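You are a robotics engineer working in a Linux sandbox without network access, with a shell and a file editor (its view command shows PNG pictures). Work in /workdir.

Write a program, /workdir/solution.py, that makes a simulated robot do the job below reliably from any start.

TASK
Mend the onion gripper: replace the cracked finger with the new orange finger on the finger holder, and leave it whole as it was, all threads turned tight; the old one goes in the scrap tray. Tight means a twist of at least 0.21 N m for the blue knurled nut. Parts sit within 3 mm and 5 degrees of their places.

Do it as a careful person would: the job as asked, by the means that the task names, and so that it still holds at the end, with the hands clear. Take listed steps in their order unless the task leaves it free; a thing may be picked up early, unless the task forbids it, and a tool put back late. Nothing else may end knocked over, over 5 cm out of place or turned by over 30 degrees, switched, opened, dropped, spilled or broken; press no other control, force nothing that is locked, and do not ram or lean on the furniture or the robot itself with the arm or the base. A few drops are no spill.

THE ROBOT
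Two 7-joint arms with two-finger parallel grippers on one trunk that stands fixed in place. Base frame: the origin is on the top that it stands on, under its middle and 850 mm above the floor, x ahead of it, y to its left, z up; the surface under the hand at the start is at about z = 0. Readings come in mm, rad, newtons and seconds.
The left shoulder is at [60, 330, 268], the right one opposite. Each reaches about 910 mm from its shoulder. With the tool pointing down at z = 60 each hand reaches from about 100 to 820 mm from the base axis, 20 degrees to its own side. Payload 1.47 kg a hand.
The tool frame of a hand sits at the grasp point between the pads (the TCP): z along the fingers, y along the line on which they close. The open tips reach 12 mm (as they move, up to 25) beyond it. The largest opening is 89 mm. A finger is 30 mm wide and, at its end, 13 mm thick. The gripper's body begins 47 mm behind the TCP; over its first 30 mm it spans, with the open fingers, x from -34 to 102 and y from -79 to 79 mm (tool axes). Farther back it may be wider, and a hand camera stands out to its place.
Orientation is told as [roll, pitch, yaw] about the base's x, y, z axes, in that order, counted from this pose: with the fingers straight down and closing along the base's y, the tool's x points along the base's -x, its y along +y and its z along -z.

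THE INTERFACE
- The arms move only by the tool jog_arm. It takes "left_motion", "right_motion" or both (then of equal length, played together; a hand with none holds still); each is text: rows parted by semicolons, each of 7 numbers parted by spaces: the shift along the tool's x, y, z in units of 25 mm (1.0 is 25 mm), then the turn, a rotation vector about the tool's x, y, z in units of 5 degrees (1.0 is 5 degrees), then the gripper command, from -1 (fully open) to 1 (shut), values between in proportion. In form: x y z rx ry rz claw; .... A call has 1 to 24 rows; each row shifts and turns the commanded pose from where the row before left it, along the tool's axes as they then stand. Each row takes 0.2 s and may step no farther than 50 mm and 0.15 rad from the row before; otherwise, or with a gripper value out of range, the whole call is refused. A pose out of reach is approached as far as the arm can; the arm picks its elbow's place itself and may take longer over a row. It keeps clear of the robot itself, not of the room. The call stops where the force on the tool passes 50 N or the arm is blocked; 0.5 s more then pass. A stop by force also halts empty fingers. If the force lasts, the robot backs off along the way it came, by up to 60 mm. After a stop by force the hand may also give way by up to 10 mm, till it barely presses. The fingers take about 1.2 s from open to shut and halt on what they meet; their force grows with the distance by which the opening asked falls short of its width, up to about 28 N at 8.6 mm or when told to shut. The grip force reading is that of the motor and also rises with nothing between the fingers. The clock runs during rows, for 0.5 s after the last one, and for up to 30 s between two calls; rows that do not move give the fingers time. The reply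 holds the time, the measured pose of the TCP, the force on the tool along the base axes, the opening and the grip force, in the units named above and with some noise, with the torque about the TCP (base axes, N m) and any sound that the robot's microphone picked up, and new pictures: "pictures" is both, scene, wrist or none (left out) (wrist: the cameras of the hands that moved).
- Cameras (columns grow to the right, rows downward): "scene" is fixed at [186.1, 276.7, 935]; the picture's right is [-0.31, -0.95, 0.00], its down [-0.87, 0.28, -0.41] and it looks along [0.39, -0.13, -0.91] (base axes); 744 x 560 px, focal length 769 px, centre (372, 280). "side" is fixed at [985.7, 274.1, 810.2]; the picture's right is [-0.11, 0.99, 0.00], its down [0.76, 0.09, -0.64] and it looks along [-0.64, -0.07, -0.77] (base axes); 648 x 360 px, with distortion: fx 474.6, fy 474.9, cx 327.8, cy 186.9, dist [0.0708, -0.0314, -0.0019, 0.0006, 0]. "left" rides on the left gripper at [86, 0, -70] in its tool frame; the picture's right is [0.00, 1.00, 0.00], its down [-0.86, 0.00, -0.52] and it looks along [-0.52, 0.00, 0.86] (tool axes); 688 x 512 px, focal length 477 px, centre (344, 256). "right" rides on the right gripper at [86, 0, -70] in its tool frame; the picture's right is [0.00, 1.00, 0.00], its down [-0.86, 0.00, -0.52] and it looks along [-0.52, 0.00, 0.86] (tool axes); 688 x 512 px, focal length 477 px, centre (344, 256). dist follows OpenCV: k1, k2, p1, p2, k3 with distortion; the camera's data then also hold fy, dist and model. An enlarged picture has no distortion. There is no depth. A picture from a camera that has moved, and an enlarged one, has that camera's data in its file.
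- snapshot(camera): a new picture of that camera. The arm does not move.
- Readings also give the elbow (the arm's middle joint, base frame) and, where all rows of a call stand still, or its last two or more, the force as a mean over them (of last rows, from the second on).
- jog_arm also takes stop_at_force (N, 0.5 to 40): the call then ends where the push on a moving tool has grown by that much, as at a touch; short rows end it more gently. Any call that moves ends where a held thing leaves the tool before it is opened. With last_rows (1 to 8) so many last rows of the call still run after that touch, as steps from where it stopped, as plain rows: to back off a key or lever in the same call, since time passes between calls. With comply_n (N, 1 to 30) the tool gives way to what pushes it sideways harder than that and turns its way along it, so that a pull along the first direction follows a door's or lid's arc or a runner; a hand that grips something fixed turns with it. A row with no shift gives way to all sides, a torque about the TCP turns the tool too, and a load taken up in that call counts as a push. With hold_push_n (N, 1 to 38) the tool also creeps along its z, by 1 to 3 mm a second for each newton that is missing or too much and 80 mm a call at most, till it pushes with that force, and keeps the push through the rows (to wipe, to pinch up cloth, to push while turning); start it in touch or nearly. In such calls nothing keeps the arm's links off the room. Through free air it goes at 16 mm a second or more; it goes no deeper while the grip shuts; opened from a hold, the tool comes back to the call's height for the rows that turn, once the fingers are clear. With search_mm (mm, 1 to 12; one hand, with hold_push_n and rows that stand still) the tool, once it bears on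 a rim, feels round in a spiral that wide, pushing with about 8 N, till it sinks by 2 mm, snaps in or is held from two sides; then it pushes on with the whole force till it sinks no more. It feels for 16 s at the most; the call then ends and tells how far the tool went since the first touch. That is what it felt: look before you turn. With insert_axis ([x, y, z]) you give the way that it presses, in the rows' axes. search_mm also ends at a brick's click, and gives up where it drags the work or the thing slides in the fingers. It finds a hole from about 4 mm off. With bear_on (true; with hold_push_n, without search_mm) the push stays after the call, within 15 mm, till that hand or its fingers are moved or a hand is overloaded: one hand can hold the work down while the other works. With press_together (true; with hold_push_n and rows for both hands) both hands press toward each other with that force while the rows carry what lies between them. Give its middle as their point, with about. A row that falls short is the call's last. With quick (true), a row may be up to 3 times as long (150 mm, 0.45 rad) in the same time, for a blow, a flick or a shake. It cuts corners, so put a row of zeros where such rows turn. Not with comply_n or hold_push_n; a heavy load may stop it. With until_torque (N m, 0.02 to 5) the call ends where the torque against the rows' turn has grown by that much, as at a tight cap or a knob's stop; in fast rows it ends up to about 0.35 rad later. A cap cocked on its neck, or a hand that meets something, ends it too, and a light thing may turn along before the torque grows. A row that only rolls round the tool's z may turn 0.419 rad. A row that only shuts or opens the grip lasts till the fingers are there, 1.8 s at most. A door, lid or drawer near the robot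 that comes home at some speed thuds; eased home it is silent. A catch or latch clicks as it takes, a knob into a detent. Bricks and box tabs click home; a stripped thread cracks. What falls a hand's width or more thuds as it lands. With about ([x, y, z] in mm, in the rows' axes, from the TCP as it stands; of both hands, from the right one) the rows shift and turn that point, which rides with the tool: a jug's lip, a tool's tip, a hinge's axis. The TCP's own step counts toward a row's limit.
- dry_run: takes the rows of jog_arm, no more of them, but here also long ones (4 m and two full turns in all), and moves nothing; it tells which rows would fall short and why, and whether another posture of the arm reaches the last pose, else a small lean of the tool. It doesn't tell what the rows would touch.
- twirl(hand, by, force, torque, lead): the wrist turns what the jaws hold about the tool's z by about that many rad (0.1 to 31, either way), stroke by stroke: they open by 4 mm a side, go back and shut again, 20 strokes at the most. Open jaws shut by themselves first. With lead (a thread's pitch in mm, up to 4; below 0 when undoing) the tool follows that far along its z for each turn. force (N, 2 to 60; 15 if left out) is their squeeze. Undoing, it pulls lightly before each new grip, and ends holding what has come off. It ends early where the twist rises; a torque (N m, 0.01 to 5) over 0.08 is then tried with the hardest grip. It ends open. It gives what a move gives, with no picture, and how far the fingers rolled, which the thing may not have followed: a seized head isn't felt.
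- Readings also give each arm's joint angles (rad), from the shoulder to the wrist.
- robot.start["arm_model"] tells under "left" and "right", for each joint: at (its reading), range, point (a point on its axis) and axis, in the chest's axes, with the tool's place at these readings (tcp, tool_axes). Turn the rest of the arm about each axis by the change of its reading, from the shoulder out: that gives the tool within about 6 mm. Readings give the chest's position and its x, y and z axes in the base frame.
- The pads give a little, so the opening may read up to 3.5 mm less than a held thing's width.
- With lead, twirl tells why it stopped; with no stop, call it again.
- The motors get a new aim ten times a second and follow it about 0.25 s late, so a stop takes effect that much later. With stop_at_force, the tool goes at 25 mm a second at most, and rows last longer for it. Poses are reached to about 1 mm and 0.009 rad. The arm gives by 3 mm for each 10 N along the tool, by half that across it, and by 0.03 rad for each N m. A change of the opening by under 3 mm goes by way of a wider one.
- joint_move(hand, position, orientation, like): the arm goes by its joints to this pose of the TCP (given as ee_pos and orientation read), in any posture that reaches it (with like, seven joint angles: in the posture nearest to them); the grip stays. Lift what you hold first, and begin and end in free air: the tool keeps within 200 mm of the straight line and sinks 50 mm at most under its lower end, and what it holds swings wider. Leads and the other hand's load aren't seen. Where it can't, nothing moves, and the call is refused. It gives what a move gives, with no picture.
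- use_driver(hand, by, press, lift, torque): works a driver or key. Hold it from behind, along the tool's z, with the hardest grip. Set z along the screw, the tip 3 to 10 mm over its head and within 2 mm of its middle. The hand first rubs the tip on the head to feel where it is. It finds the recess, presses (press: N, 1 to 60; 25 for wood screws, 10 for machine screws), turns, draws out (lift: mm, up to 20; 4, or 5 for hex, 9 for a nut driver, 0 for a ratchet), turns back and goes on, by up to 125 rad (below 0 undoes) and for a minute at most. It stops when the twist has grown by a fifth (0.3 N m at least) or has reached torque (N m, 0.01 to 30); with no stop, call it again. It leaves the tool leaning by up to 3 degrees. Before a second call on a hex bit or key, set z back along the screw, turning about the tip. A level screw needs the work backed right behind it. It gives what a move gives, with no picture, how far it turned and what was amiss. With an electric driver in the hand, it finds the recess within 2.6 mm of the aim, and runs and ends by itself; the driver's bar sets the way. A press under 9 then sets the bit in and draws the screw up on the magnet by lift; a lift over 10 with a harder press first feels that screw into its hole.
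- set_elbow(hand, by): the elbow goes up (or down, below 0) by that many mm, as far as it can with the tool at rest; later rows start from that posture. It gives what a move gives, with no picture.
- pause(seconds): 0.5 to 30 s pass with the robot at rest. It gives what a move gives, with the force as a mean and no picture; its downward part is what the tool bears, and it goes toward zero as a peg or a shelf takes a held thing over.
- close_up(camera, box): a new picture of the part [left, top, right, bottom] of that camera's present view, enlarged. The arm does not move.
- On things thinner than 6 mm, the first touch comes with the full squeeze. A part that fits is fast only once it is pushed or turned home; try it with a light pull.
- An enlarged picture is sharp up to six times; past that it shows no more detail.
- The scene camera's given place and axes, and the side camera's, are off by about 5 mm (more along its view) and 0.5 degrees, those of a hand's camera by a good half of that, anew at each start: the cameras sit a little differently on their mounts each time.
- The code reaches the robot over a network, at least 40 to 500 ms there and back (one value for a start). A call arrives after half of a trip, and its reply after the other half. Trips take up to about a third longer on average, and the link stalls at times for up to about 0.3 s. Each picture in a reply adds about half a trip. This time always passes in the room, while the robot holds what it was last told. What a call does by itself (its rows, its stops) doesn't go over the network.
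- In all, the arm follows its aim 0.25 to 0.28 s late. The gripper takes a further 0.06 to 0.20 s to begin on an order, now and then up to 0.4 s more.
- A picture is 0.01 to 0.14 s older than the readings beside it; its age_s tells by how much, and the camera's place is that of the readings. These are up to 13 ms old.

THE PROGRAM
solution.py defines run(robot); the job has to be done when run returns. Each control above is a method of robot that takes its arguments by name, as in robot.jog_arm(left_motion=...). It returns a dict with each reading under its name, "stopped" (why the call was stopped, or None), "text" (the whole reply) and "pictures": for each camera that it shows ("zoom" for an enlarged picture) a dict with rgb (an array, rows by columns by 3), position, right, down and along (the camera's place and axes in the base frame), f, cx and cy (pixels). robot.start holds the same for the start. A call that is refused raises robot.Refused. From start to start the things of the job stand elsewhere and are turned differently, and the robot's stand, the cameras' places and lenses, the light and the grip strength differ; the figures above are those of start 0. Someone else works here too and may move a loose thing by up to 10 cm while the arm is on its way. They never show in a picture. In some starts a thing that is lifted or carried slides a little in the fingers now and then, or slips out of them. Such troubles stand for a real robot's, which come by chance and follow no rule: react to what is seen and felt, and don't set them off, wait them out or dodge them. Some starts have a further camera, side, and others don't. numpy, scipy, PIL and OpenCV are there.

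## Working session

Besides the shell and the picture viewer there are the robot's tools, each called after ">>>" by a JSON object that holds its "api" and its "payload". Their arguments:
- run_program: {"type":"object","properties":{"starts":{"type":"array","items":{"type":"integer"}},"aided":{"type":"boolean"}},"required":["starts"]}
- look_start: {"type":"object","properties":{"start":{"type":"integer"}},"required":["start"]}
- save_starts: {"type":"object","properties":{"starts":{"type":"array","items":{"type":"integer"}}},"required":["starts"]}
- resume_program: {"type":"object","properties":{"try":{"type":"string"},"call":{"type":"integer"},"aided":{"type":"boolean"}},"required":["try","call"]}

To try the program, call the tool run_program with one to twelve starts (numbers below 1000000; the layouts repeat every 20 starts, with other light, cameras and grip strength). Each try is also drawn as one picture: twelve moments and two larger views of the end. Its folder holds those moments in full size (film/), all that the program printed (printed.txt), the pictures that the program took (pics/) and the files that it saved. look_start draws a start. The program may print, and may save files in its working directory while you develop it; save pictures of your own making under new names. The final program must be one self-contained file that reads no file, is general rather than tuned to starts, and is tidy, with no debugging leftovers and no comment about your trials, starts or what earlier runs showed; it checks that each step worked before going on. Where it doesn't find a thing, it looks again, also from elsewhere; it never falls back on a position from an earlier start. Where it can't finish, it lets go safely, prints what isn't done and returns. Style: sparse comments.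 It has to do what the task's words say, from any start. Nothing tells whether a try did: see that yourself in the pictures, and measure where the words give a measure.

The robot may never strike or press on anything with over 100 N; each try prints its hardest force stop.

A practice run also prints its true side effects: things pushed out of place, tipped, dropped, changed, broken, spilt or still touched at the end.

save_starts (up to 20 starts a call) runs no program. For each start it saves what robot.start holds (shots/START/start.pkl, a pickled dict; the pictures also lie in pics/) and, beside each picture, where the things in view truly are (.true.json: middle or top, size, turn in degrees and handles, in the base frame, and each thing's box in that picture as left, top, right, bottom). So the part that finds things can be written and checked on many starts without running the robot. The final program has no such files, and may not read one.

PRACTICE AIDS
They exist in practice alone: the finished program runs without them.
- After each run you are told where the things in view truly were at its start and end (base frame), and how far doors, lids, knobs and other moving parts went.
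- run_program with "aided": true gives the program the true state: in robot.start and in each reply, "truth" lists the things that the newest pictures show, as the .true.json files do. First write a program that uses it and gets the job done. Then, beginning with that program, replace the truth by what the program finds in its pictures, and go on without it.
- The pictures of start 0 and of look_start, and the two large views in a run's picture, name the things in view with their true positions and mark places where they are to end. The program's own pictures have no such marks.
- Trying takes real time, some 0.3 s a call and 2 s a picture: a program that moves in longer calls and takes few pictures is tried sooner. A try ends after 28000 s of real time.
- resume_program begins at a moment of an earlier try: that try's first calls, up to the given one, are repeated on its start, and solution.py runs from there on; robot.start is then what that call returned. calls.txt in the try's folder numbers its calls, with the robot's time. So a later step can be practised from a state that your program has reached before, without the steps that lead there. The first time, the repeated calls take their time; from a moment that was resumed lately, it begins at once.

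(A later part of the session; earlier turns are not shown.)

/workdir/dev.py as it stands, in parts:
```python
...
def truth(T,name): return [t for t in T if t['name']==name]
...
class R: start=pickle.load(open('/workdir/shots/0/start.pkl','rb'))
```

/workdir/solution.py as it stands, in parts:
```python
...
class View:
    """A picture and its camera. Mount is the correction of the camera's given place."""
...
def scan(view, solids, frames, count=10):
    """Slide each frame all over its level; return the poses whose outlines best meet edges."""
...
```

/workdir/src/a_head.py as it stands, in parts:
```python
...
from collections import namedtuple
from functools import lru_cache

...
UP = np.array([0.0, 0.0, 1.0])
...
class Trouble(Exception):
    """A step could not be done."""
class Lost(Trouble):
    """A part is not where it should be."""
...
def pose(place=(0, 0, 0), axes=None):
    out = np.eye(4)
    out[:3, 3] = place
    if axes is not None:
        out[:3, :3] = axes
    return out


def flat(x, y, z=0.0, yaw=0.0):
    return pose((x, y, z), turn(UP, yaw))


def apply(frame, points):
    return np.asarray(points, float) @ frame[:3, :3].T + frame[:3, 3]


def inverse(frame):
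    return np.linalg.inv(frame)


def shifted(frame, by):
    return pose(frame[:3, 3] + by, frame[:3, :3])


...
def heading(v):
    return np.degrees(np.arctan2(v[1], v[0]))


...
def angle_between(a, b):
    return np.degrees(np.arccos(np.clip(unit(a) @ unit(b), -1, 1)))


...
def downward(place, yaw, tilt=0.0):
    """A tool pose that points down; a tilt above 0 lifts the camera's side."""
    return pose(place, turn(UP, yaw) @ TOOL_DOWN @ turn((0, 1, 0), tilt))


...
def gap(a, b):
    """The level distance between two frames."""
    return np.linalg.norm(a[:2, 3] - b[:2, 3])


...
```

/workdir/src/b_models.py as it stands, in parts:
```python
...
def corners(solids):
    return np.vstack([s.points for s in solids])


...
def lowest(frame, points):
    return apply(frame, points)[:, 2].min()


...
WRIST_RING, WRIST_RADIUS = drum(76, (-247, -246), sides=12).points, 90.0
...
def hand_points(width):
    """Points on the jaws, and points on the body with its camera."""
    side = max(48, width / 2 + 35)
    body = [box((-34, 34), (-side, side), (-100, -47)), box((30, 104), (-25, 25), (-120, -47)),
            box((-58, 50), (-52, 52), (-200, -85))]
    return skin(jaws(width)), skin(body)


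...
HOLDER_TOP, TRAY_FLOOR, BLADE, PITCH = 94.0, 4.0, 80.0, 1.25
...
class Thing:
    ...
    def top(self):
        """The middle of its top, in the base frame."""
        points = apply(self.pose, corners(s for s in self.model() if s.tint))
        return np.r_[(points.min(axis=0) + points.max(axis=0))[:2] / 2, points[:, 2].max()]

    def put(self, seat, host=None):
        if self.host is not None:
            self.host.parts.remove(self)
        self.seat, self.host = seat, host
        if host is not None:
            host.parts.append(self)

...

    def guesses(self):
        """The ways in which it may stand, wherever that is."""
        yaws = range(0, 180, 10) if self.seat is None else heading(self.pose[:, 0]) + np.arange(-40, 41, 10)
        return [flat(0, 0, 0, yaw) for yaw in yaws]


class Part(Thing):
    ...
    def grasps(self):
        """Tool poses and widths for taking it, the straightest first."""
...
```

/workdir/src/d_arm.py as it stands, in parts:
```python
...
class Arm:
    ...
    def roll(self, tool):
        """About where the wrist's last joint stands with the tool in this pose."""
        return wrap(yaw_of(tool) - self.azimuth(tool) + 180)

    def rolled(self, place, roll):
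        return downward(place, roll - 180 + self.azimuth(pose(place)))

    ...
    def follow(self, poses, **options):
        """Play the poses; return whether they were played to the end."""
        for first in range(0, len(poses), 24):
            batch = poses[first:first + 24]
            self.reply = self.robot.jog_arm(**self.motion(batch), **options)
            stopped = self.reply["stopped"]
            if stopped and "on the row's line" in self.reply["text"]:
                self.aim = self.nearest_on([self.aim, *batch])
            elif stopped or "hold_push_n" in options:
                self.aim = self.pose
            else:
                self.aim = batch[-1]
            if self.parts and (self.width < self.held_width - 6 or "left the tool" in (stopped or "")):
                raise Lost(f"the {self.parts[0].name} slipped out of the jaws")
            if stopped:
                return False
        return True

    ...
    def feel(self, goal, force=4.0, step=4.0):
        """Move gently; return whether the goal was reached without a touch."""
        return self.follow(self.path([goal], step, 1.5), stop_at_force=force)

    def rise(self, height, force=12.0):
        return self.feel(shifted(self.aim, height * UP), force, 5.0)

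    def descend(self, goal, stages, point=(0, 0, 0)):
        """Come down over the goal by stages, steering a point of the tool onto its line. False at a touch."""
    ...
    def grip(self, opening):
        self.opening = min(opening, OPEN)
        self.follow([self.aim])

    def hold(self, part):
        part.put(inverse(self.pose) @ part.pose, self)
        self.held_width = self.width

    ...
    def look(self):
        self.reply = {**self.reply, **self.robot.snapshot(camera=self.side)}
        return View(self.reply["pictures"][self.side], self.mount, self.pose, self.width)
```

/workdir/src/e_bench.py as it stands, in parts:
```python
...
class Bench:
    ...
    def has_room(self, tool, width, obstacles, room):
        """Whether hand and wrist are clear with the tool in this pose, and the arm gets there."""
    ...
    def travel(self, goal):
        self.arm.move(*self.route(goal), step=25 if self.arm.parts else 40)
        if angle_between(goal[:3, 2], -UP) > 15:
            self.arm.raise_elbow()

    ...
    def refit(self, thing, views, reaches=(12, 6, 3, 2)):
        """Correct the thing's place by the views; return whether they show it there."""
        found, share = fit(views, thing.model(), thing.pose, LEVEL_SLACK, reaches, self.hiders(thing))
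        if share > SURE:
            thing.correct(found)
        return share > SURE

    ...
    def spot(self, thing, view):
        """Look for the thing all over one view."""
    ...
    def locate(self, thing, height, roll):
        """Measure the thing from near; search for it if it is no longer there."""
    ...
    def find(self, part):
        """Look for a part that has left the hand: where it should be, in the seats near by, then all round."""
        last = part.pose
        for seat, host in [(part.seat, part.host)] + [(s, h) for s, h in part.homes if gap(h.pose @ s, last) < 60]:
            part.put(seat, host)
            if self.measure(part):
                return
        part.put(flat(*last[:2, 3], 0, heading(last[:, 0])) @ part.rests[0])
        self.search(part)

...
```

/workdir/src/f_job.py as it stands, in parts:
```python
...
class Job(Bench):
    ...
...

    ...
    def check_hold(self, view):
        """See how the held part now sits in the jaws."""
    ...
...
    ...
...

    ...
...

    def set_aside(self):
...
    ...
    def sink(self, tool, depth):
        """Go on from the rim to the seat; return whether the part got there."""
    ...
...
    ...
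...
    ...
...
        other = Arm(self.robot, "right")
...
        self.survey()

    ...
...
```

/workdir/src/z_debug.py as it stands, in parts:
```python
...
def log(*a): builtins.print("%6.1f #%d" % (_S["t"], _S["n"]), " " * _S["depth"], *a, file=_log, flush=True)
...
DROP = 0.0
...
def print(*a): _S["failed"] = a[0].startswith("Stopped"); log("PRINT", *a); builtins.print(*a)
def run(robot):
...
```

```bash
    def calibrate(self):
        """Measure the stand from all round, and with it how the camera sits on the hand."""
        for _ in range(3):
            self.arm.mount[:] = 0
            if self.stand.seat is None or not self.spot(self.stand, self.look_at(self.stand, 170, 100)):
                self.search(self.stand)
            views = [self.look_at(self.stand, height, roll) for height, roll in ((150, 100), (60, 10), (105, -80), (45, -150))]
            found, share = fit(views, self.stand.model(), self.stand.pose, LEVEL_SLACK, (16, 9, 5, 3, 2, 2),
                               mount_slack=(2, 2, 5, 0.4, 0.4, 0.4))
            if share > SURE:
                turns = [found @ flat(0, 0, 0, a) for a in (0, 90, 180, 270)]
                foot = [Solid(FOOT.points, DARK), Solid(PALM.points), *STAND[2:]]
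                self.stand.put(max(turns, key=lambda t: fit(views, foot, t, (1, 1, 0, 0, 0, 0), (4, 3))[1]))
                return
        raise Trouble("the onion gripper could not be measured")

    def survey(self):
        """Find the stand, the holder, the tray and the bare parts of the table."""
        arm = self.arm
        for camera in (arm.side, "scene"):
            if self.spot(self.stand, View(self.robot.start["pictures"][camera], arm.mount, arm.pose, arm.width)):
                break
        self.calibrate()
        views = [self.look_at(self.stand, 200, 85)]
        for thing in (self.holder, self.tray):
            if not self.spot(thing, views[0]):
                views.append(self.search(thing))
        middle = np.mean([t.top for t in (self.stand, self.holder, self.tray)], axis=0) * (1, 1, 0)
        views += [self.look_from(middle + (0, -90, 350), roll) for roll in (85, -70)]
        for thing in (self.holder, self.tray):
            self.refit(thing, views)
        self.spots, self.margins = open_table(views, self.hiders(None), middle)

    def find_cracked(self):
        """The cracked finger is the one that has lost its orange."""
        views = [self.locate(self.stand, 130, roll) for roll in (0, 90)]
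        patch = np.array([[x, y, 16] for x in (-8, 0, 8) for y in (-5, 0, 5)])
        shades = [max(np.median(shade(v.sample(v.project(apply(f.pose, patch))[None]), ORANGE)) for v in views)
                  for f in self.fingers]
        if min(shades) > 0.7 * np.median(shades):
            raise Trouble("no finger looks cracked")
        self.old = self.fingers[int(np.argmin(shades))]
        self.old.name, self.old.solids, self.slot = "cracked finger", finger(BROWN), self.old.seat
        self.old.homes = [(self.slot, self.stand)]
        self.new.homes = [(self.slot, self.stand), (SPARE_SEAT, self.holder)]
E
cat > src/f_job.py <<'E'


# ---------------------------------------------------------------- the job

SNUG, TIGHT = 0.16, 0.32
NUT_GRIP = NUT_GRIPS[0]
NUT_GRIP_HEIGHT = NUT_GRIP.height - NUT_GRIP.depth + tip_reach(NUT_GRIP.width)
PECKS = (0, 0, 0.6, -0.6, 0, 1.2, -1.2, 0.6, -0.6, 1.8, -1.8, 0) * 2


class Job(Bench):

    @property
    def held(self):
        return self.arm.parts[0]

    @property
    def slant(self):
        """The tool's tilt at which the held part stands upright."""
        return np.degrees(np.arctan2(self.held.seat[0, 2], -self.held.seat[2, 2]))

    def check_hold(self, view):
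        """See how the held part now sits in the jaws."""
        part, best = self.held, (None, 0.0)
        tries = [((0, 0, 0), (4, 3, 2))] + [((x, 0, z), (12, 6, 3, 2)) for x, z in ((0, 0), (0, 6), (6, 0), (-6, 0), (0, -6))]
        for shift, reaches in tries:
            found = fit([view], part.solids, view.tool @ pose(shift) @ part.seat, (3, 0.7, 3, 1, 4, 1), reaches,
                        pivot=view.tool @ pose((0, 0, 18)))
            best = max(best, found, key=lambda f: f[1])
            if best[1] > 0.8:
                break
        if best[1] > 0.5:
            part.correct(best[0])

    def choose_grasp(self, part, skip):
        grasps, obstacles = part.grasps(), self.obstacles(part.host or part)
        for room in (6, 0.5):
            for tool, width in grasps[skip:] + grasps[:skip]:
                if self.has_room(tool, min(width + 14, OPEN), obstacles, room):
                    return tool, width
        raise Trouble(f"there is no room to take the {part.name}")

    def pick(self, part):
        """Take a part and lift it clear."""
        arm, whole = self.arm, part.host or part
        for attempt in range(6):
            tool, width = self.choose_grasp(part, attempt // 2)
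            self.locate(whole, 110, arm.roll(tool))
            tool, width = self.choose_grasp(part, attempt // 2)
            grasp = inverse(part.pose) @ tool
            arm.grip(width + 14)
            self.travel(tool)
            if arm.feel(shifted(tool, 45 * UP), step=5) and self.refit(whole, [arm.look()]) and gap(tool, part.pose @ grasp) < 6:
                if arm.descend(part.pose @ grasp, (20, 5, 0)):
                    arm.grip(0)
                    if abs(arm.width - width) < 2.5:
                        seat, host = part.seat, part.host
                        arm.hold(part)
                        if arm.rise(part.lift) or host is None:
                            return
                        arm.feel(host.pose @ seat @ grasp, 8)
                        part.put(seat, host)
                    arm.grip(width + 14)
            arm.rise(30)
        raise Lost(f"the {part.name} could not be taken")

    def let_go(self, seat, host=None):
        self.held.put(seat, host)
        self.arm.grip(self.arm.held_width + 14)
        self.arm.rise(25)

    def standing(self, yaw, tilt, place):
        """The tool pose that sets the held part down on a place."""
        tool, part = downward((0, 0, 0), yaw, tilt), self.held
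        points = apply(tool @ part.seat, corners(part.solids))
        low = min(points[:, 2].min(), lowest(tool, hand_points(round(self.arm.held_width))[0]))
        return shifted(tool, place - np.r_[(points.min(axis=0) + points.max(axis=0))[:2] / 2, low])

    def touch_down(self, tool):
        """Lower the load till it rests; return whether that was at about the tool's height."""
        if self.arm.feel(shifted(tool, 13 * UP), step=5):
            self.arm.feel(shifted(tool, -6 * UP), 2.5, 1.5)
        return self.arm.pose[2, 3] - tool[2, 3] < 9

    def set_aside(self):
        """Put the held part on a bare spot near the stand, as nearly upright as the hand allows."""
        arm, part = self.arm, self.held
        for _ in range(4):
            self.check_hold(arm.look())
            slant = self.slant + (40 if isinstance(part, Finger) else 0)
            reach = np.ptp(corners(part.solids), axis=0).max() / 2 + (25 if slant < -60 else 0)
            obstacles = self.obstacles()
            room = np.minimum(np.min([s.distance(self.spots) for s in obstacles], axis=0) - 12, self.margins) - reach
            cost = np.linalg.norm(self.spots - self.stand.pose[:3, 3], axis=1) - 6 * np.minimum(room, 45)
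            spots = [self.spots[k] for k in np.argsort(cost) if room[k] > 8][:200:2]
            now = yaw_of(arm.aim) - 0.3 * arm.roll(arm.aim)
            ways = ((now + spin, max(slant, steepest), spot) for steepest in (-47, -42, -36, -28)
                    for spot in spots for spin in (0, -45, 45, -90, 90, -135, 135, 180))
            way = next((w for w in ways if self.has_room(self.standing(*w), arm.held_width + 14, obstacles, 18)), None)
            if way is None:
                break
            self.travel(self.standing(*way))
            self.check_hold(arm.look())
            if self.touch_down(self.standing(*way)):
                self.let_go(flat(*part.top[:2], 0, heading(part.pose[:, 0])) @ part.rests[0])
                return
            keep = np.linalg.norm(self.spots - way[2], axis=1) > 70
            self.spots, self.margins = self.spots[keep], self.margins[keep]
            arm.rise(40)
        raise Trouble(f"there is no room to put the {part.name} down")

    def scrap(self):
        """Lay the held finger along the tray, tip first."""
        arm, part = self.arm, self.held
        self.check_hold(arm.look())
        for _ in range(4):
            self.locate(self.tray, 270, arm.roll(arm.aim))
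            obstacles, ways = self.obstacles(), []
            for leaning in (70, 55, 40, 30):
                for end in (self.tray.pose, self.tray.pose @ flat(0, 0, 0, 180)):
                    tool = end @ downward((0, 0, 0), 0, min(self.slant + leaning, 40))
                    tip = apply(tool @ part.seat, (0, 0, -BLADE))
                    ways.append((shifted(tool, apply(end, (-46, 0, TRAY_FLOOR + 1)) - tip), end))
                if self.slant + leaning > 40:
                    del ways[-2:]
            tool, end = next((w for w in ways if self.has_room(w[0], arm.held_width + 14, obstacles, 3)), (None, None))
            if tool is None:
                raise Trouble("there is no room to reach the scrap tray")
            before = self.tray.pose
            self.travel(tool)
            if self.refit(self.tray, [arm.look()]) and gap(before, self.tray.pose) < 15:
                change = self.tray.pose @ inverse(before)
                if self.touch_down(change @ tool):
                    self.let_go(change @ end @ flat(34, 0, TRAY_FLOOR, 90) @ part.rests[0])
                    return
                arm.rise(40)
        raise Trouble("the cracked finger could not be laid in the tray")

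    def line_up(self, seat, spins, height):
        """Bring the held part over a seat on the stand; return the seat as the part is turned for it."""
        arm, part = self.arm, self.held
        self.check_hold(arm.look())
        seats, obstacles = [seat @ flat(0, 0, 0, spin) for spin in spins], self.obstacles()
        seats.sort(key=lambda s: -(s @ inverse(part.seat))[:2, 0] @ seat[:2, 3])
        for seat in seats:
            tool = self.stand.pose @ seat @ inverse(part.seat)
            if self.has_room(shifted(tool, 18 * UP), arm.held_width + 14, obstacles, 1):
                self.locate(self.stand, 170, arm.roll(tool))
                tool = self.stand.pose @ seat @ inverse(part.seat)
                self.travel(tool)
                arm.feel(shifted(tool, height * UP), step=5)
                return seat
        raise Trouble(f"there is no room to fit the {part.name}")

    def fit_in(self, seat, depth, spins=(0, 90, -90, 180)):
        """Lower the held part into a seat on the stand. It meets the rim at depth above the seat."""
        arm, part, lined = self.arm, self.held, None
        entry = (0, 0, corners(part.solids)[:, 2].min())
        for attempt, aside in enumerate(PECKS):
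            if lined is None or attempt == len(PECKS) // 2:
                lined = self.line_up(seat, spins, depth + 16)
            view, before = arm.look(), self.stand.pose
            self.check_hold(view)
            if not self.refit(self.stand, [view]) or gap(before, self.stand.pose) > 6:
                lined = None
                continue
            tool = self.stand.pose @ lined @ flat(aside, 0) @ inverse(part.seat)
            if arm.descend(tool, (depth + 10, depth + 6, depth + 3), apply(part.seat, entry)):
                arm.feel(shifted(arm.aim, -10 * UP), 3, 1.5)
            if self.sink(tool, depth):
                self.let_go(lined, self.stand)
                return
            arm.rise(tool[2, 3] + depth + 14 - arm.pose[2, 3])
        raise Trouble(f"the {part.name} did not go into its place")

    def sink(self, tool, depth):
        """Go on from the rim to the seat; return whether the part got there."""
        arm = self.arm
        for _ in range(4):
            above = arm.pose[2, 3] - tool[2, 3]
            if above < 2:
                return True
            if above < depth - 3:
                arm.feel(shifted(arm.aim, -(above + 4) * UP), 6, 3)
                if arm.pose[2, 3] - tool[2, 3] < above - 2:
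                    continue
            if isinstance(self.held, Finger):
                return above < 18
            arm.follow([arm.aim] * 3, hold_push_n=5, search_mm=3)
        return arm.pose[2, 3] - tool[2, 3] < 2

    def grip_nut(self, roll, height):
        """Take hold of the nut on its stud, with the wrist wound to this roll."""
        arm, stand = self.arm, self.stand
        arm.grip(NUT_GRIP.width + 12)
        for _ in range(3):
            if np.linalg.norm(arm.pose[:3, 3] - stand.pose[:3, 3] - height * UP) > 8:
                self.locate(stand, 90, roll)
                self.travel(arm.rolled(stand.pose[:3, 3] + height * UP, roll))
                if not (self.refit(stand, [arm.look()]) and gap(arm.pose, stand.pose) < 6
                        and arm.descend(arm.rolled(stand.pose[:3, 3] + height * UP, roll), (15, 4))):
                    arm.rise(30)
                    continue
            arm.wind(roll)
            self.refit(stand, [arm.look()], (6, 3, 2))
            arm.descend(downward(stand.pose[:3, 3] + height * UP, yaw_of(arm.aim)), (0, 0))
            arm.grip(0)
            if abs(arm.width - NUT_GRIP.width) < 2.5:
                return
            arm.grip(NUT_GRIP.width + 20)
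            arm.rise(50)
        raise Lost("the nut could not be gripped")

    def unscrew(self):
        """Turn the nut back, stroke by stroke, till a light pull lifts it."""
        arm, nut = self.arm, self.nut
        for stroke in range(16):
            self.grip_nut(-155, nut.seat[2, 3] + NUT_GRIP_HEIGHT)
            if stroke == 0:
                arm.follow([arm.aim @ flat(0, 0, 0, -a) for a in (3, 6, 9, 12)])
            before = arm.aim
            arm.screw(arm.wrist - 155)
            turned = arm.aim
            seat = flat(0, 0, min(nut.seat[2, 3] + turned[2, 3] - before[2, 3], LEAD_IN + 1.5))
            nut.put(seat, self.stand)
            arm.hold(nut)
            if arm.feel(shifted(turned, 8 * UP), 4, 1.5):
                return
            nut.put(seat, self.stand)
            arm.move(turned)
        raise Trouble("the nut did not come off")

    def screw_on(self):
        """Set the held nut on the stud and run it down till it is snug."""
        arm, nut = self.arm, self.nut
        self.fit_in(NUT_LOOSE, STUD_TOP - LEAD_IN)
        for stroke in range(14):
            self.grip_nut(155, COVER_TOP + NUT_GRIP_HEIGHT + 1.5)
            free = arm.screw(310, until_torque=SNUG, **({"hold_push_n": 3} if stroke < 2 else {}))
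            nut.put(flat(0, 0, max(nut.seat[2, 3] - PITCH * 310 / 360, COVER_TOP)), self.stand)
            if not free:
                break
        arm.grip(NUT_GRIP.width + 14)
        arm.rise(25)

    def tighten(self):
        arm = self.arm
        for _ in range(3):
            self.grip_nut(60, COVER_TOP + NUT_GRIP_HEIGHT)
            arm.reply = self.robot.twirl(hand=arm.side, by=3, force=30, torque=TIGHT, lead=PITCH)
            arm.aim, arm.opening = arm.pose, arm.width
            if "rose to the torque" in arm.reply["text"]:
                arm.grip(NUT_GRIP.width + 14)
                arm.rise(25)
                if self.measure(self.nut) and self.seated(self.nut, NUT_SEAT):
                    return
        raise Trouble("the nut did not get tight")

    def aside(self, part):
        return part.host is None and lean(part.pose) < 8 and part.bottom < 1

    def in_tray(self, part):
        points = apply(inverse(self.tray.pose) @ part.pose, corners(part.solids))
        return np.all(np.abs(points).max(axis=0) < (78, 39, 40))

    def seated(self, part, seat):
        off = inverse(self.stand.pose @ seat) @ part.pose
        return gap(off, pose()) < 4 and abs(off[2, 3]) < 2.2 and lean(off) < 4.5

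    def carry(self, part, deliver, arrived):
        """Take the part and deliver it. If it falls or misses, find it and begin again."""
        arm = self.arm
        for _ in range(8):
            try:
                screwed = part is self.nut and part.host is self.stand
                tidy = part.host is not None or isinstance(part, Finger) or self.aside(part)
                self.unscrew() if screwed else self.pick(part)
                deliver() if tidy and (isinstance(part, Finger) or abs(self.slant) < 12) else self.set_aside()
            except Lost as lost:
                print(f"Looking again: {lost}.")
                if part.host is arm:
                    part.put(flat(*part.top[:2], 0, heading(part.pose[:, 0])) @ part.rests[0])
                    arm.grip(60)
            self.find(part)
            if arrived(part):
                return
        raise Trouble(f"the {part.name} did not get to its place")

    def begin(self):
        other = Arm(self.robot, "right")
        other.move(other.rolled(other.shoulder + (320, 0, 110), 140))
        self.survey()

    def steps(self):
        return [
            ("find the things", self.begin),
            ("take the nut off", lambda: self.carry(self.nut, self.set_aside, self.aside)),
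            ("take the cover off", lambda: self.carry(self.cover, self.set_aside, self.aside)),
            ("find the cracked finger", self.find_cracked),
            ("scrap the cracked finger", lambda: self.carry(self.old, self.scrap, self.in_tray)),
            ("fit the new finger", lambda: self.carry(
                self.new, lambda: self.fit_in(self.slot, BLADE, (0, 180)), lambda part: self.seated(part, self.slot))),
            ("put the cover back", lambda: self.carry(
                self.cover, lambda: self.fit_in(COVER_SEAT, STUD_TOP - HEAD_TOP), lambda part: self.seated(part, COVER_SEAT))),
            ("screw the nut on", lambda: self.carry(self.nut, self.screw_on, lambda part: self.seated(part, NUT_SEAT))),
            ("tighten the nut", self.tighten)]

    def give_up(self):
        """Put down what is held and take the hand clear."""
        arm = self.arm
        for step in (lambda: arm.rise(40), lambda: arm.parts and self.set_aside()):
            try:
                step()
            except Lost:
                self.held.put(None)
            except (Trouble, self.robot.Refused):
                pass


def run(robot):
    job = Job(robot)
    steps = job.steps()
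    for done, (_, step) in enumerate(steps):
        try:
            step()
        except (Trouble, robot.Refused) as trouble:
            print(f"Stopped: {trouble}. Not done: {', '.join(name for name, _ in steps[done:])}.")
            job.give_up()
            return
    print("The onion gripper is mended.")
E
python3 - <<'E'
p='/workdir/src/z_debug.py'; s=open(p).read()
s=s.replace('"search locate calibrate survey pick set_aside fit_in undo_nut tighten_nut scrap find_cracked fetch recover upright inspect hand_over find_part"','"search locate calibrate survey pick set_aside fit_in unscrew screw_on tighten scrap find_cracked carry find line_up give_up"')
s=s.replace('''_wrap("spot",''','''_wrap("measure", lambda s, r, t, *a: "%s %s" % (r, vs(t)))
_wrap("spot",''')
s=s.replace('''"j7", out[h + "_joint angles"][6],''','''"j7", out[h + "_joint angles"][6], "el", round(out[h + "_elbow"][2]),''')
s=s.replace('''            out = getattr(s.r, name)(**kw); _S["n"] += 1;''','''            out = _maybe_drop(s.r, name, kw); _S["n"] += 1;''')
s=s.replace('''class Spy:''','''DROP = 0.0
_rng = np.random.default_rng()
def _maybe_drop(r, name, kw):
    j = _S["job"]
    if name == "jog_arm" and j and j.arm.parts and "left_motion" in kw and _S.get("fuse") is not None and "hold_push_n" not in kw:
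        rows = [x.split() for x in kw["left_motion"].split(";")]
        for k, row in enumerate(rows):
            _S["fuse"] -= np.linalg.norm(np.array(row[:3], float)) * 25
            if _S["fuse"] < 0 and k + 3 < len(rows):
                _S["fuse"] = None; rows = rows[:k + 3]
                for x in rows[k:]: x[6] = "%.3f" % max(-1, 1 - 2 * (j.arm.held_width + 10) / OPEN)
                r.jog_arm(**{**kw, "left_motion": "; ".join(" ".join(x) for x in rows)}); _S["n"] += 1
                out = r.jog_arm(left_motion="0 0 0 0 0 0 1"); log("FORCED DROP of", j.held.name)
                return {**out, "stopped": "the held thing left the tool"}
    return getattr(r, name)(**kw)
_carry = Job.carry
def _carry_with_fuse(self, part, *a):
    _S["fuse"] = _rng.uniform(20, 380) if _rng.random() < DROP else None
    return _carry(self, part, *a)
Job.carry = _carry_with_fuse
class Spy:''')
s=s.replace('''def print(*a): _S["failed"] = True;''','''def print(*a): _S["failed"] = a[0].startswith("Stopped");''')
s=s.replace('''except Exception: log(traceback.format_exc()); builtins''','''except Exception: _S["failed"] = True; log(traceback.format_exc()); builtins''')
s=s.replace('''def ps(p): return "none" if p is None else "[%.1f %.1f %.1f y%.1f l%.1f]"''','''def ps(p): return "none" if p is None else "[%.1f %.1f %.1f y%.0f l%.1f]"''')
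open(p,'w').write(s)
E
./build.sh; awk 'length>130' solution.py | wc -l
```

```text
1289 solution.py
8
```

```bash
cd /workdir && python3 - <<'E'
p='src/f_job.py'; s=open(p).read()
a=s.index("    def pick(self"); b=s.index("    def let_go(")
s=s[:a]+'''    def pick(self, part):
        """Take a part and lift it clear."""
        arm, whole = self.arm, part.host or part
        for attempt in range(4):
            tool, width = self.choose_grasp(part, attempt // 2)
            self.locate(whole, 110, arm.roll(tool))
            tool, width = self.choose_grasp(part, attempt // 2)
            grasp = inverse(part.pose) @ tool
            arm.grip(width + 14)
            if self.hover(tool, 45, whole) or attempt % 2:
                if arm.descend(part.pose @ grasp, (20, 5, 0)):
                    arm.grip(0)
                    if abs(arm.width - width) < 2.5 and self.draw_out(part):
                        return
                    arm.grip(width + 14)
            arm.rise(30)
        raise Lost(f"the {part.name} could not be taken")

    def draw_out(self, part):
        """Lift the gripped part; if it sticks in its seat, set it back."""
        arm, seat, host, start = self.arm, part.seat, part.host, self.arm.aim
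        arm.hold(part)
        if arm.rise(part.lift) or host is None:
            return True
        arm.feel(start, 8)
        part.put(seat, host)
        return False

'''+s[b:]
s=s.replace('''    def choose_grasp(''','''    def hover(self, tool, height, thing):
        """Stop over a tool pose; return whether the thing there is seen where it was."""
        before = thing.pose
        self.travel(tool)
        return (self.arm.feel(shifted(tool, height * UP), step=5) and self.refit(thing, [self.arm.look()])
                and gap(before, thing.pose) < 6)

    def choose_grasp(''')
s=s.replace("self.let_go(flat(*part.top[:2], 0, heading(part.pose[:, 0])) @ part.rests[0])","self.let_go(part.fallen)")
a=s.index("    def scrap(self"); b=s.index("    def sink(")
s=s[:a]+'''    def laying(self, end, tilt):
        """The tool pose that sets the held finger's tip down in one end of the tray."""
        tool = self.tray.pose @ downward((0, 0, 0), end, tilt)
        tip = apply(tool @ self.held.seat, (0, 0, -BLADE))
        return shifted(tool, apply(self.tray.pose @ flat(0, 0, 0, end), (-46, 0, TRAY_FLOOR + 1)) - tip)

    def scrap(self):
        """Lay the held finger along the tray, tip first."""
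        arm, part = self.arm, self.held
        for attempt in range(4):
            self.check_hold(arm.look())
            self.locate(self.tray, 270, arm.roll(arm.aim))
            obstacles = self.obstacles()
            ways = ((end, tilt) for tilt in (40, 30, 15, 0, -15, -30) for end in (0, 180) if 22 < tilt - self.slant < 80)
            way = next((w for w in ways if self.has_room(self.laying(*w), arm.held_width + 14, obstacles, 3)), None)
            if way is None:
                raise Trouble("there is no room to reach the scrap tray")
            if (self.hover(self.laying(*way), 60, self.tray) or attempt % 2) and self.touch_down(self.laying(*way)):
                self.let_go(self.tray.pose @ flat(0, 0, 0, way[0]) @ flat(34, 0, TRAY_FLOOR, 90) @ part.rests[0])
                return
            arm.rise(40)
        raise Trouble("the cracked finger could not be laid in the tray")

    def seating(self, seat):
        return self.stand.pose @ seat @ inverse(self.held.seat)

    def line_up(self, seats, height):
        """Bring the held part over one of these seats, with the camera outward; return which."""
        arm, obstacles = self.arm, self.obstacles()
        self.check_hold(arm.look())
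        for seat in sorted(seats, key=lambda s: -(s @ inverse(self.held.seat))[:2, 0] @ s[:2, 3]):
            if self.has_room(shifted(self.seating(seat), 18 * UP), arm.held_width + 14, obstacles, 1):
                for _ in range(2):
                    self.locate(self.stand, 170, arm.roll(self.seating(seat)))
                    if self.hover(self.seating(seat), height, self.stand):
                        break
                return seat
        raise Trouble(f"there is no room to fit the {self.held.name}")

    def fit_in(self, seat, depth, spins=(0, 90, -90, 180)):
        """Lower the held part into a seat on the stand. It meets the rim at depth above the seat."""
        arm, part = self.arm, self.held
        entry = (0, 0, corners(part.solids)[:, 2].min())
        for _ in range(2):
            lined = self.line_up([seat @ flat(0, 0, 0, spin) for spin in spins], depth + 16)
            for aside in PECKS:
                view = arm.look()
                self.check_hold(view)
                self.refit(self.stand, [view], (6, 3, 2))
                tool = self.seating(lined @ flat(aside, 0))
                if arm.descend(tool, (depth + 10, depth + 6, depth + 3), apply(part.seat, entry)):
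                    arm.feel(shifted(arm.aim, -10 * UP), 3, 1.5)
                if self.sink(tool, depth):
                    self.let_go(lined, self.stand)
                    return
                arm.rise(tool[2, 3] + depth + 14 - arm.pose[2, 3])
        raise Trouble(f"the {part.name} did not go into its place")

'''+s[b:]
s=s.replace("PECKS = (0, 0, 0.6, -0.6, 0, 1.2, -1.2, 0.6, -0.6, 1.8, -1.8, 0) * 2","PECKS = (0, 0, 0.6, -0.6, 1.2, -1.2, 0, 0.6, -0.6, 1.8, -1.8, 0)")
s=s.replace('''                self.travel(arm.rolled(stand.pose[:3, 3] + height * UP, roll))
                if not (self.refit(stand, [arm.look()]) and gap(arm.pose, stand.pose) < 6
                        and arm.descend(''','''                if not (self.hover(arm.rolled(stand.pose[:3, 3] + height * UP, roll), 30, stand)
                        and arm.descend(''')
a=s.index("    def carry(self"); b=s.index("    def begin(")
s=s[:a]+'''    def carry(self, part, deliver, arrived):
        """Take the part and deliver it. If it falls or misses, find it and begin again."""
        for _ in range(8):
            askew = isinstance(part, RoundPart) and part.host is None and not self.aside(part)
            try:
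                if part is self.nut and part.host is self.stand:
                    self.unscrew()
                else:
                    self.pick(part)
                if askew or isinstance(part, RoundPart) and abs(self.slant) > 12:
                    self.set_aside()
                else:
                    deliver()
            except Lost as lost:
                print(f"Looking again: {lost}.")
                self.arm.grip(60)
            self.find(part)
            if arrived(part):
                return
        raise Trouble(f"the {part.name} did not get to its place")

'''+s[b:]
a=s.index("    def give_up(self"); b=s.index("def run(")
s=s[:a]+'''    def give_up(self):
        """Put down what is held and take the hand clear."""
        arm = self.arm
        with suppress(Trouble, self.robot.Refused):
            if arm.parts:
                self.set_aside()
        with suppress(Trouble, self.robot.Refused):
            if arm.parts:
                arm.feel(shifted(arm.aim, -arm.aim[2, 3] * UP), 3, 5)
                self.let_go(None)
        with suppress(Trouble, self.robot.Refused):
            arm.grip(max(arm.width + 14, arm.opening))
            self.travel(arm.aim)


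'''+s[b:]
open(p,'w').write(s)
p='src/a_head.py'; s=open(p).read()
s=s.replace("from functools","from contextlib import suppress\nfrom functools")
open(p,'w').write(s)
p='src/b_models.py'; s=open(p).read()
s=s.replace('''    def guesses(self):
        return [flat(0, 0, level, yaw) @ rest''','''    @property
    def fallen(self):
        """Its pose if it rested on the table right below where it is."""
        return flat(*self.top[:2], 0, heading(self.pose[:, 0])) @ self.rests[0]

    def guesses(self):
        return [flat(0, 0, level, yaw) @ rest''')
open(p,'w').write(s)
p='src/d_arm.py'; s=open(p).read()
s=s.replace('''                raise Lost(f"the {self.parts[0].name} slipped''','''                part = self.parts[0]
                part.put(part.fallen)
                raise Lost(f"the {part.name} slipped''')
open(p,'w').write(s)
p='src/e_bench.py'; s=open(p).read()
s=s.replace('''        last = part.pose
        for seat, host in [(part.seat, part.host)] + [(s, h) for s, h in part.homes if gap(h.pose @ s, last) < 60]:''','''        fallen = part.fallen
        for seat, host in [(part.seat, part.host)] + [(s, h) for s, h in part.homes if gap(h.pose @ s, fallen) < 60]:''')
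s=s.replace("part.put(flat(*last[:2, 3], 0, heading(last[:, 0])) @ part.rests[0])","part.put(fallen)")
open(p,'w').write(s)
p='src/z_debug.py'; s=open(p).read()
s=s.replace('log("FORCED DROP of", j.held.name)','log("FORCED DROP of", j.held.name)')
open(p,'w').write(s)
E
./build.sh; python3 -m pyflakes solution.py 2>&1 | head; cat > t9.py <<'E'
exec(open('dev.py').read())
import time
for st in range(20):
    R.start=pickle.load(open(f'shots/{st}/start.pkl','rb')); out=[]
    T=json.load(open(glob.glob(f'shots/{st}/pics/*scene.true.json')[0])); T=T if isinstance(T,list) else T['things']
    t=truth(T,'onion gripper')
    for cam in ('left','scene'):
        b=Job(R); t0=time.time(); ok=b.spot(b.stand,View(R.start['pictures'][cam],b.arm.mount,b.arm.pose,b.arm.width))
        out.append((cam,ok,b.stand.pose[:2,3].round() if ok else None,round(time.time()-t0,1)))
    print(st,out,t and t[0]['centre'])
b=Job(R)
for part in (b.nut,b.cover,b.new):
    part.put(flat(500,200)@part.rests[0]); v=View(R.start['pictures']['left'],b.arm.mount,b.arm.pose,b.arm.width)
    t0=time.time(); g=scan(v,part.solids,part.guesses()); print(part.name,len(part.guesses()),time.time()-t0)
    for r in part.rests:
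        part.put(flat(500,200)@r); G=part.grasps()
        print('  ',len(G),[(round(w),round(angle_between(t[:3,2],-UP)),round(t[2,3]),round(lowest(t,hand_points(round(w))[1])),round(lowest(t,WRIST_RING))) for t,w in G[:8]])
E
python3 t9.py
```

```text
1306 solution.py
python3.13: No module named pyflakes
0 [('left', True, array([544., 383.]), 8.0), ('scene', True, array([544., 390.]), 8.8)] [537.0, 365.0, 77.0]
1 [('left', True, array([457., 318.]), 6.3), ('scene', True, array([455., 319.]), 9.3)] [456.0, 298.0, 77.0]
2 [('left', True, array([477., 379.]), 7.7), ('scene', False, None, 7.2)] [480.0, 361.0, 77.0]
3 [('left', True, array([546., 376.]), 8.3), ('scene', True, array([555., 370.]), 9.3)] [551.0, 359.0, 77.0]
4 [('left', True, array([495., 371.]), 8.3), ('scene', False, None, 7.9)] [503.0, 354.0, 77.0]
5 [('left', True, array([569., 395.]), 7.8), ('scene', False, None, 8.0)] [573.0, 380.0, 77.0]
6 [('left', True, array([480., 371.]), 8.1), ('scene', True, array([462., 384.]), 8.1)] [475.0, 350.0, 77.0]
7 [('left', True, array([514., 378.]), 8.5), ('scene', False, None, 7.7)] [514.0, 364.0, 77.0]
8 [('left', True, array([563., 382.]), 8.8), ('scene', True, array([565., 382.]), 10.6)] [557.0, 364.0, 77.0]
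9 [('left', True, array([515., 370.]), 8.5), ('scene', True, array([518., 366.]), 11.1)] [509.0, 353.0, 77.0]
10 [('left', True, array([593., 369.]), 8.1), ('scene', True, array([598., 381.]), 13.5)] [595.0, 353.0, 77.0]
11 [('left', True, array([515., 371.]), 8.3), ('scene', True, array([515., 366.]), 9.0)] [513.0, 353.0, 77.0]
12 [('left', True, array([562., 378.]), 8.6), ('scene', True, array([568., 380.]), 8.9)] [568.0, 357.0, 77.0]
13 [('left', True, array([548., 324.]), 8.3), ('scene', True, array([545., 319.]), 8.4)] [553.0, 306.0, 77.0]
14 [('left', True, array([223., 528.]), 7.2), ('scene', True, array([215., 544.]), 6.8)] [229.0, 509.0, 77.0]
15 [('left', True, array([556., 369.]), 7.9), ('scene', False, None, 7.1)] [558.0, 349.0, 77.0]
16 [('left', True, array([497., 358.]), 7.9), ('scene', True, array([494., 348.]), 6.5)] [497.0, 342.0, 77.0]
17 [('left', True, array([588., 320.]), 6.5), ('scene', True, array([586., 313.]), 6.8)] [584.0, 300.0, 77.0]
18 [('left', True, array([448., 363.]), 7.0), ('scene', True, array([450., 366.]), 8.5)] [449.0, 347.0, 77.0]
19 [('left', True, array([415., 375.]), 6.6), ('scene', False, None, 6.2)] [422.0, 357.0, 77.0]
nut 40 4.264139413833618
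   48 [(30, 0, 27, 74, 273), (30, 0, 27, 74, 273), (30, 0, 27, 74, 273), (30, 0, 27, 74, 273), (30, 0, 27, 74, 273), (30, 0, 27, 74, 273), (30, 0, 27, 74, 273), (30, 0, 27, 74, 273)]
   36 [(30, 55, 29, 28, 108), (30, 55, 29, 28, 108), (30, 55, 29, 28, 108), (30, 55, 29, 28, 108), (30, 55, 29, 28, 108), (30, 55, 29, 28, 108), (30, 55, 29, 28, 108), (30, 55, 29, 28, 108)]
   6 [(30, 55, 29, 28, 108), (30, 45, 30, 40, 151), (30, 30, 33, 57, 208), (30, 0, 29, 76, 275), (30, 35, 31, 10, 189), (30, 50, 30, -20, 130)]
cover 4 0.6152029037475586
   12 [(36, 0, 30, 77, 276), (36, 0, 30, 77, 276), (36, 0, 30, 77, 276), (36, 0, 30, 77, 276), (36, 0, 30, 77, 276), (36, 0, 30, 77, 276), (36, 0, 30, 77, 276), (36, 0, 30, 77, 276)]
   36 [(86, 55, 22, 21, 101), (86, 55, 22, 21, 101), (86, 55, 22, 21, 101), (86, 55, 22, 21, 101), (86, 55, 22, 21, 101), (86, 55, 22, 21, 101), (86, 55, 22, 21, 101), (86, 55, 22, 21, 101)]
new finger 120 17.178314208984375
   4 [(28, 52, 29, 32, 121), (28, 39, 31, 46, 174), (28, 24, 32, 61, 225), (28, 1, 34, 79, 278)]
   4 [(20, 55, 29, 28, 108), (20, 42, 32, 44, 164), (20, 27, 35, 62, 220), (20, 2, 38, 84, 281)]
```

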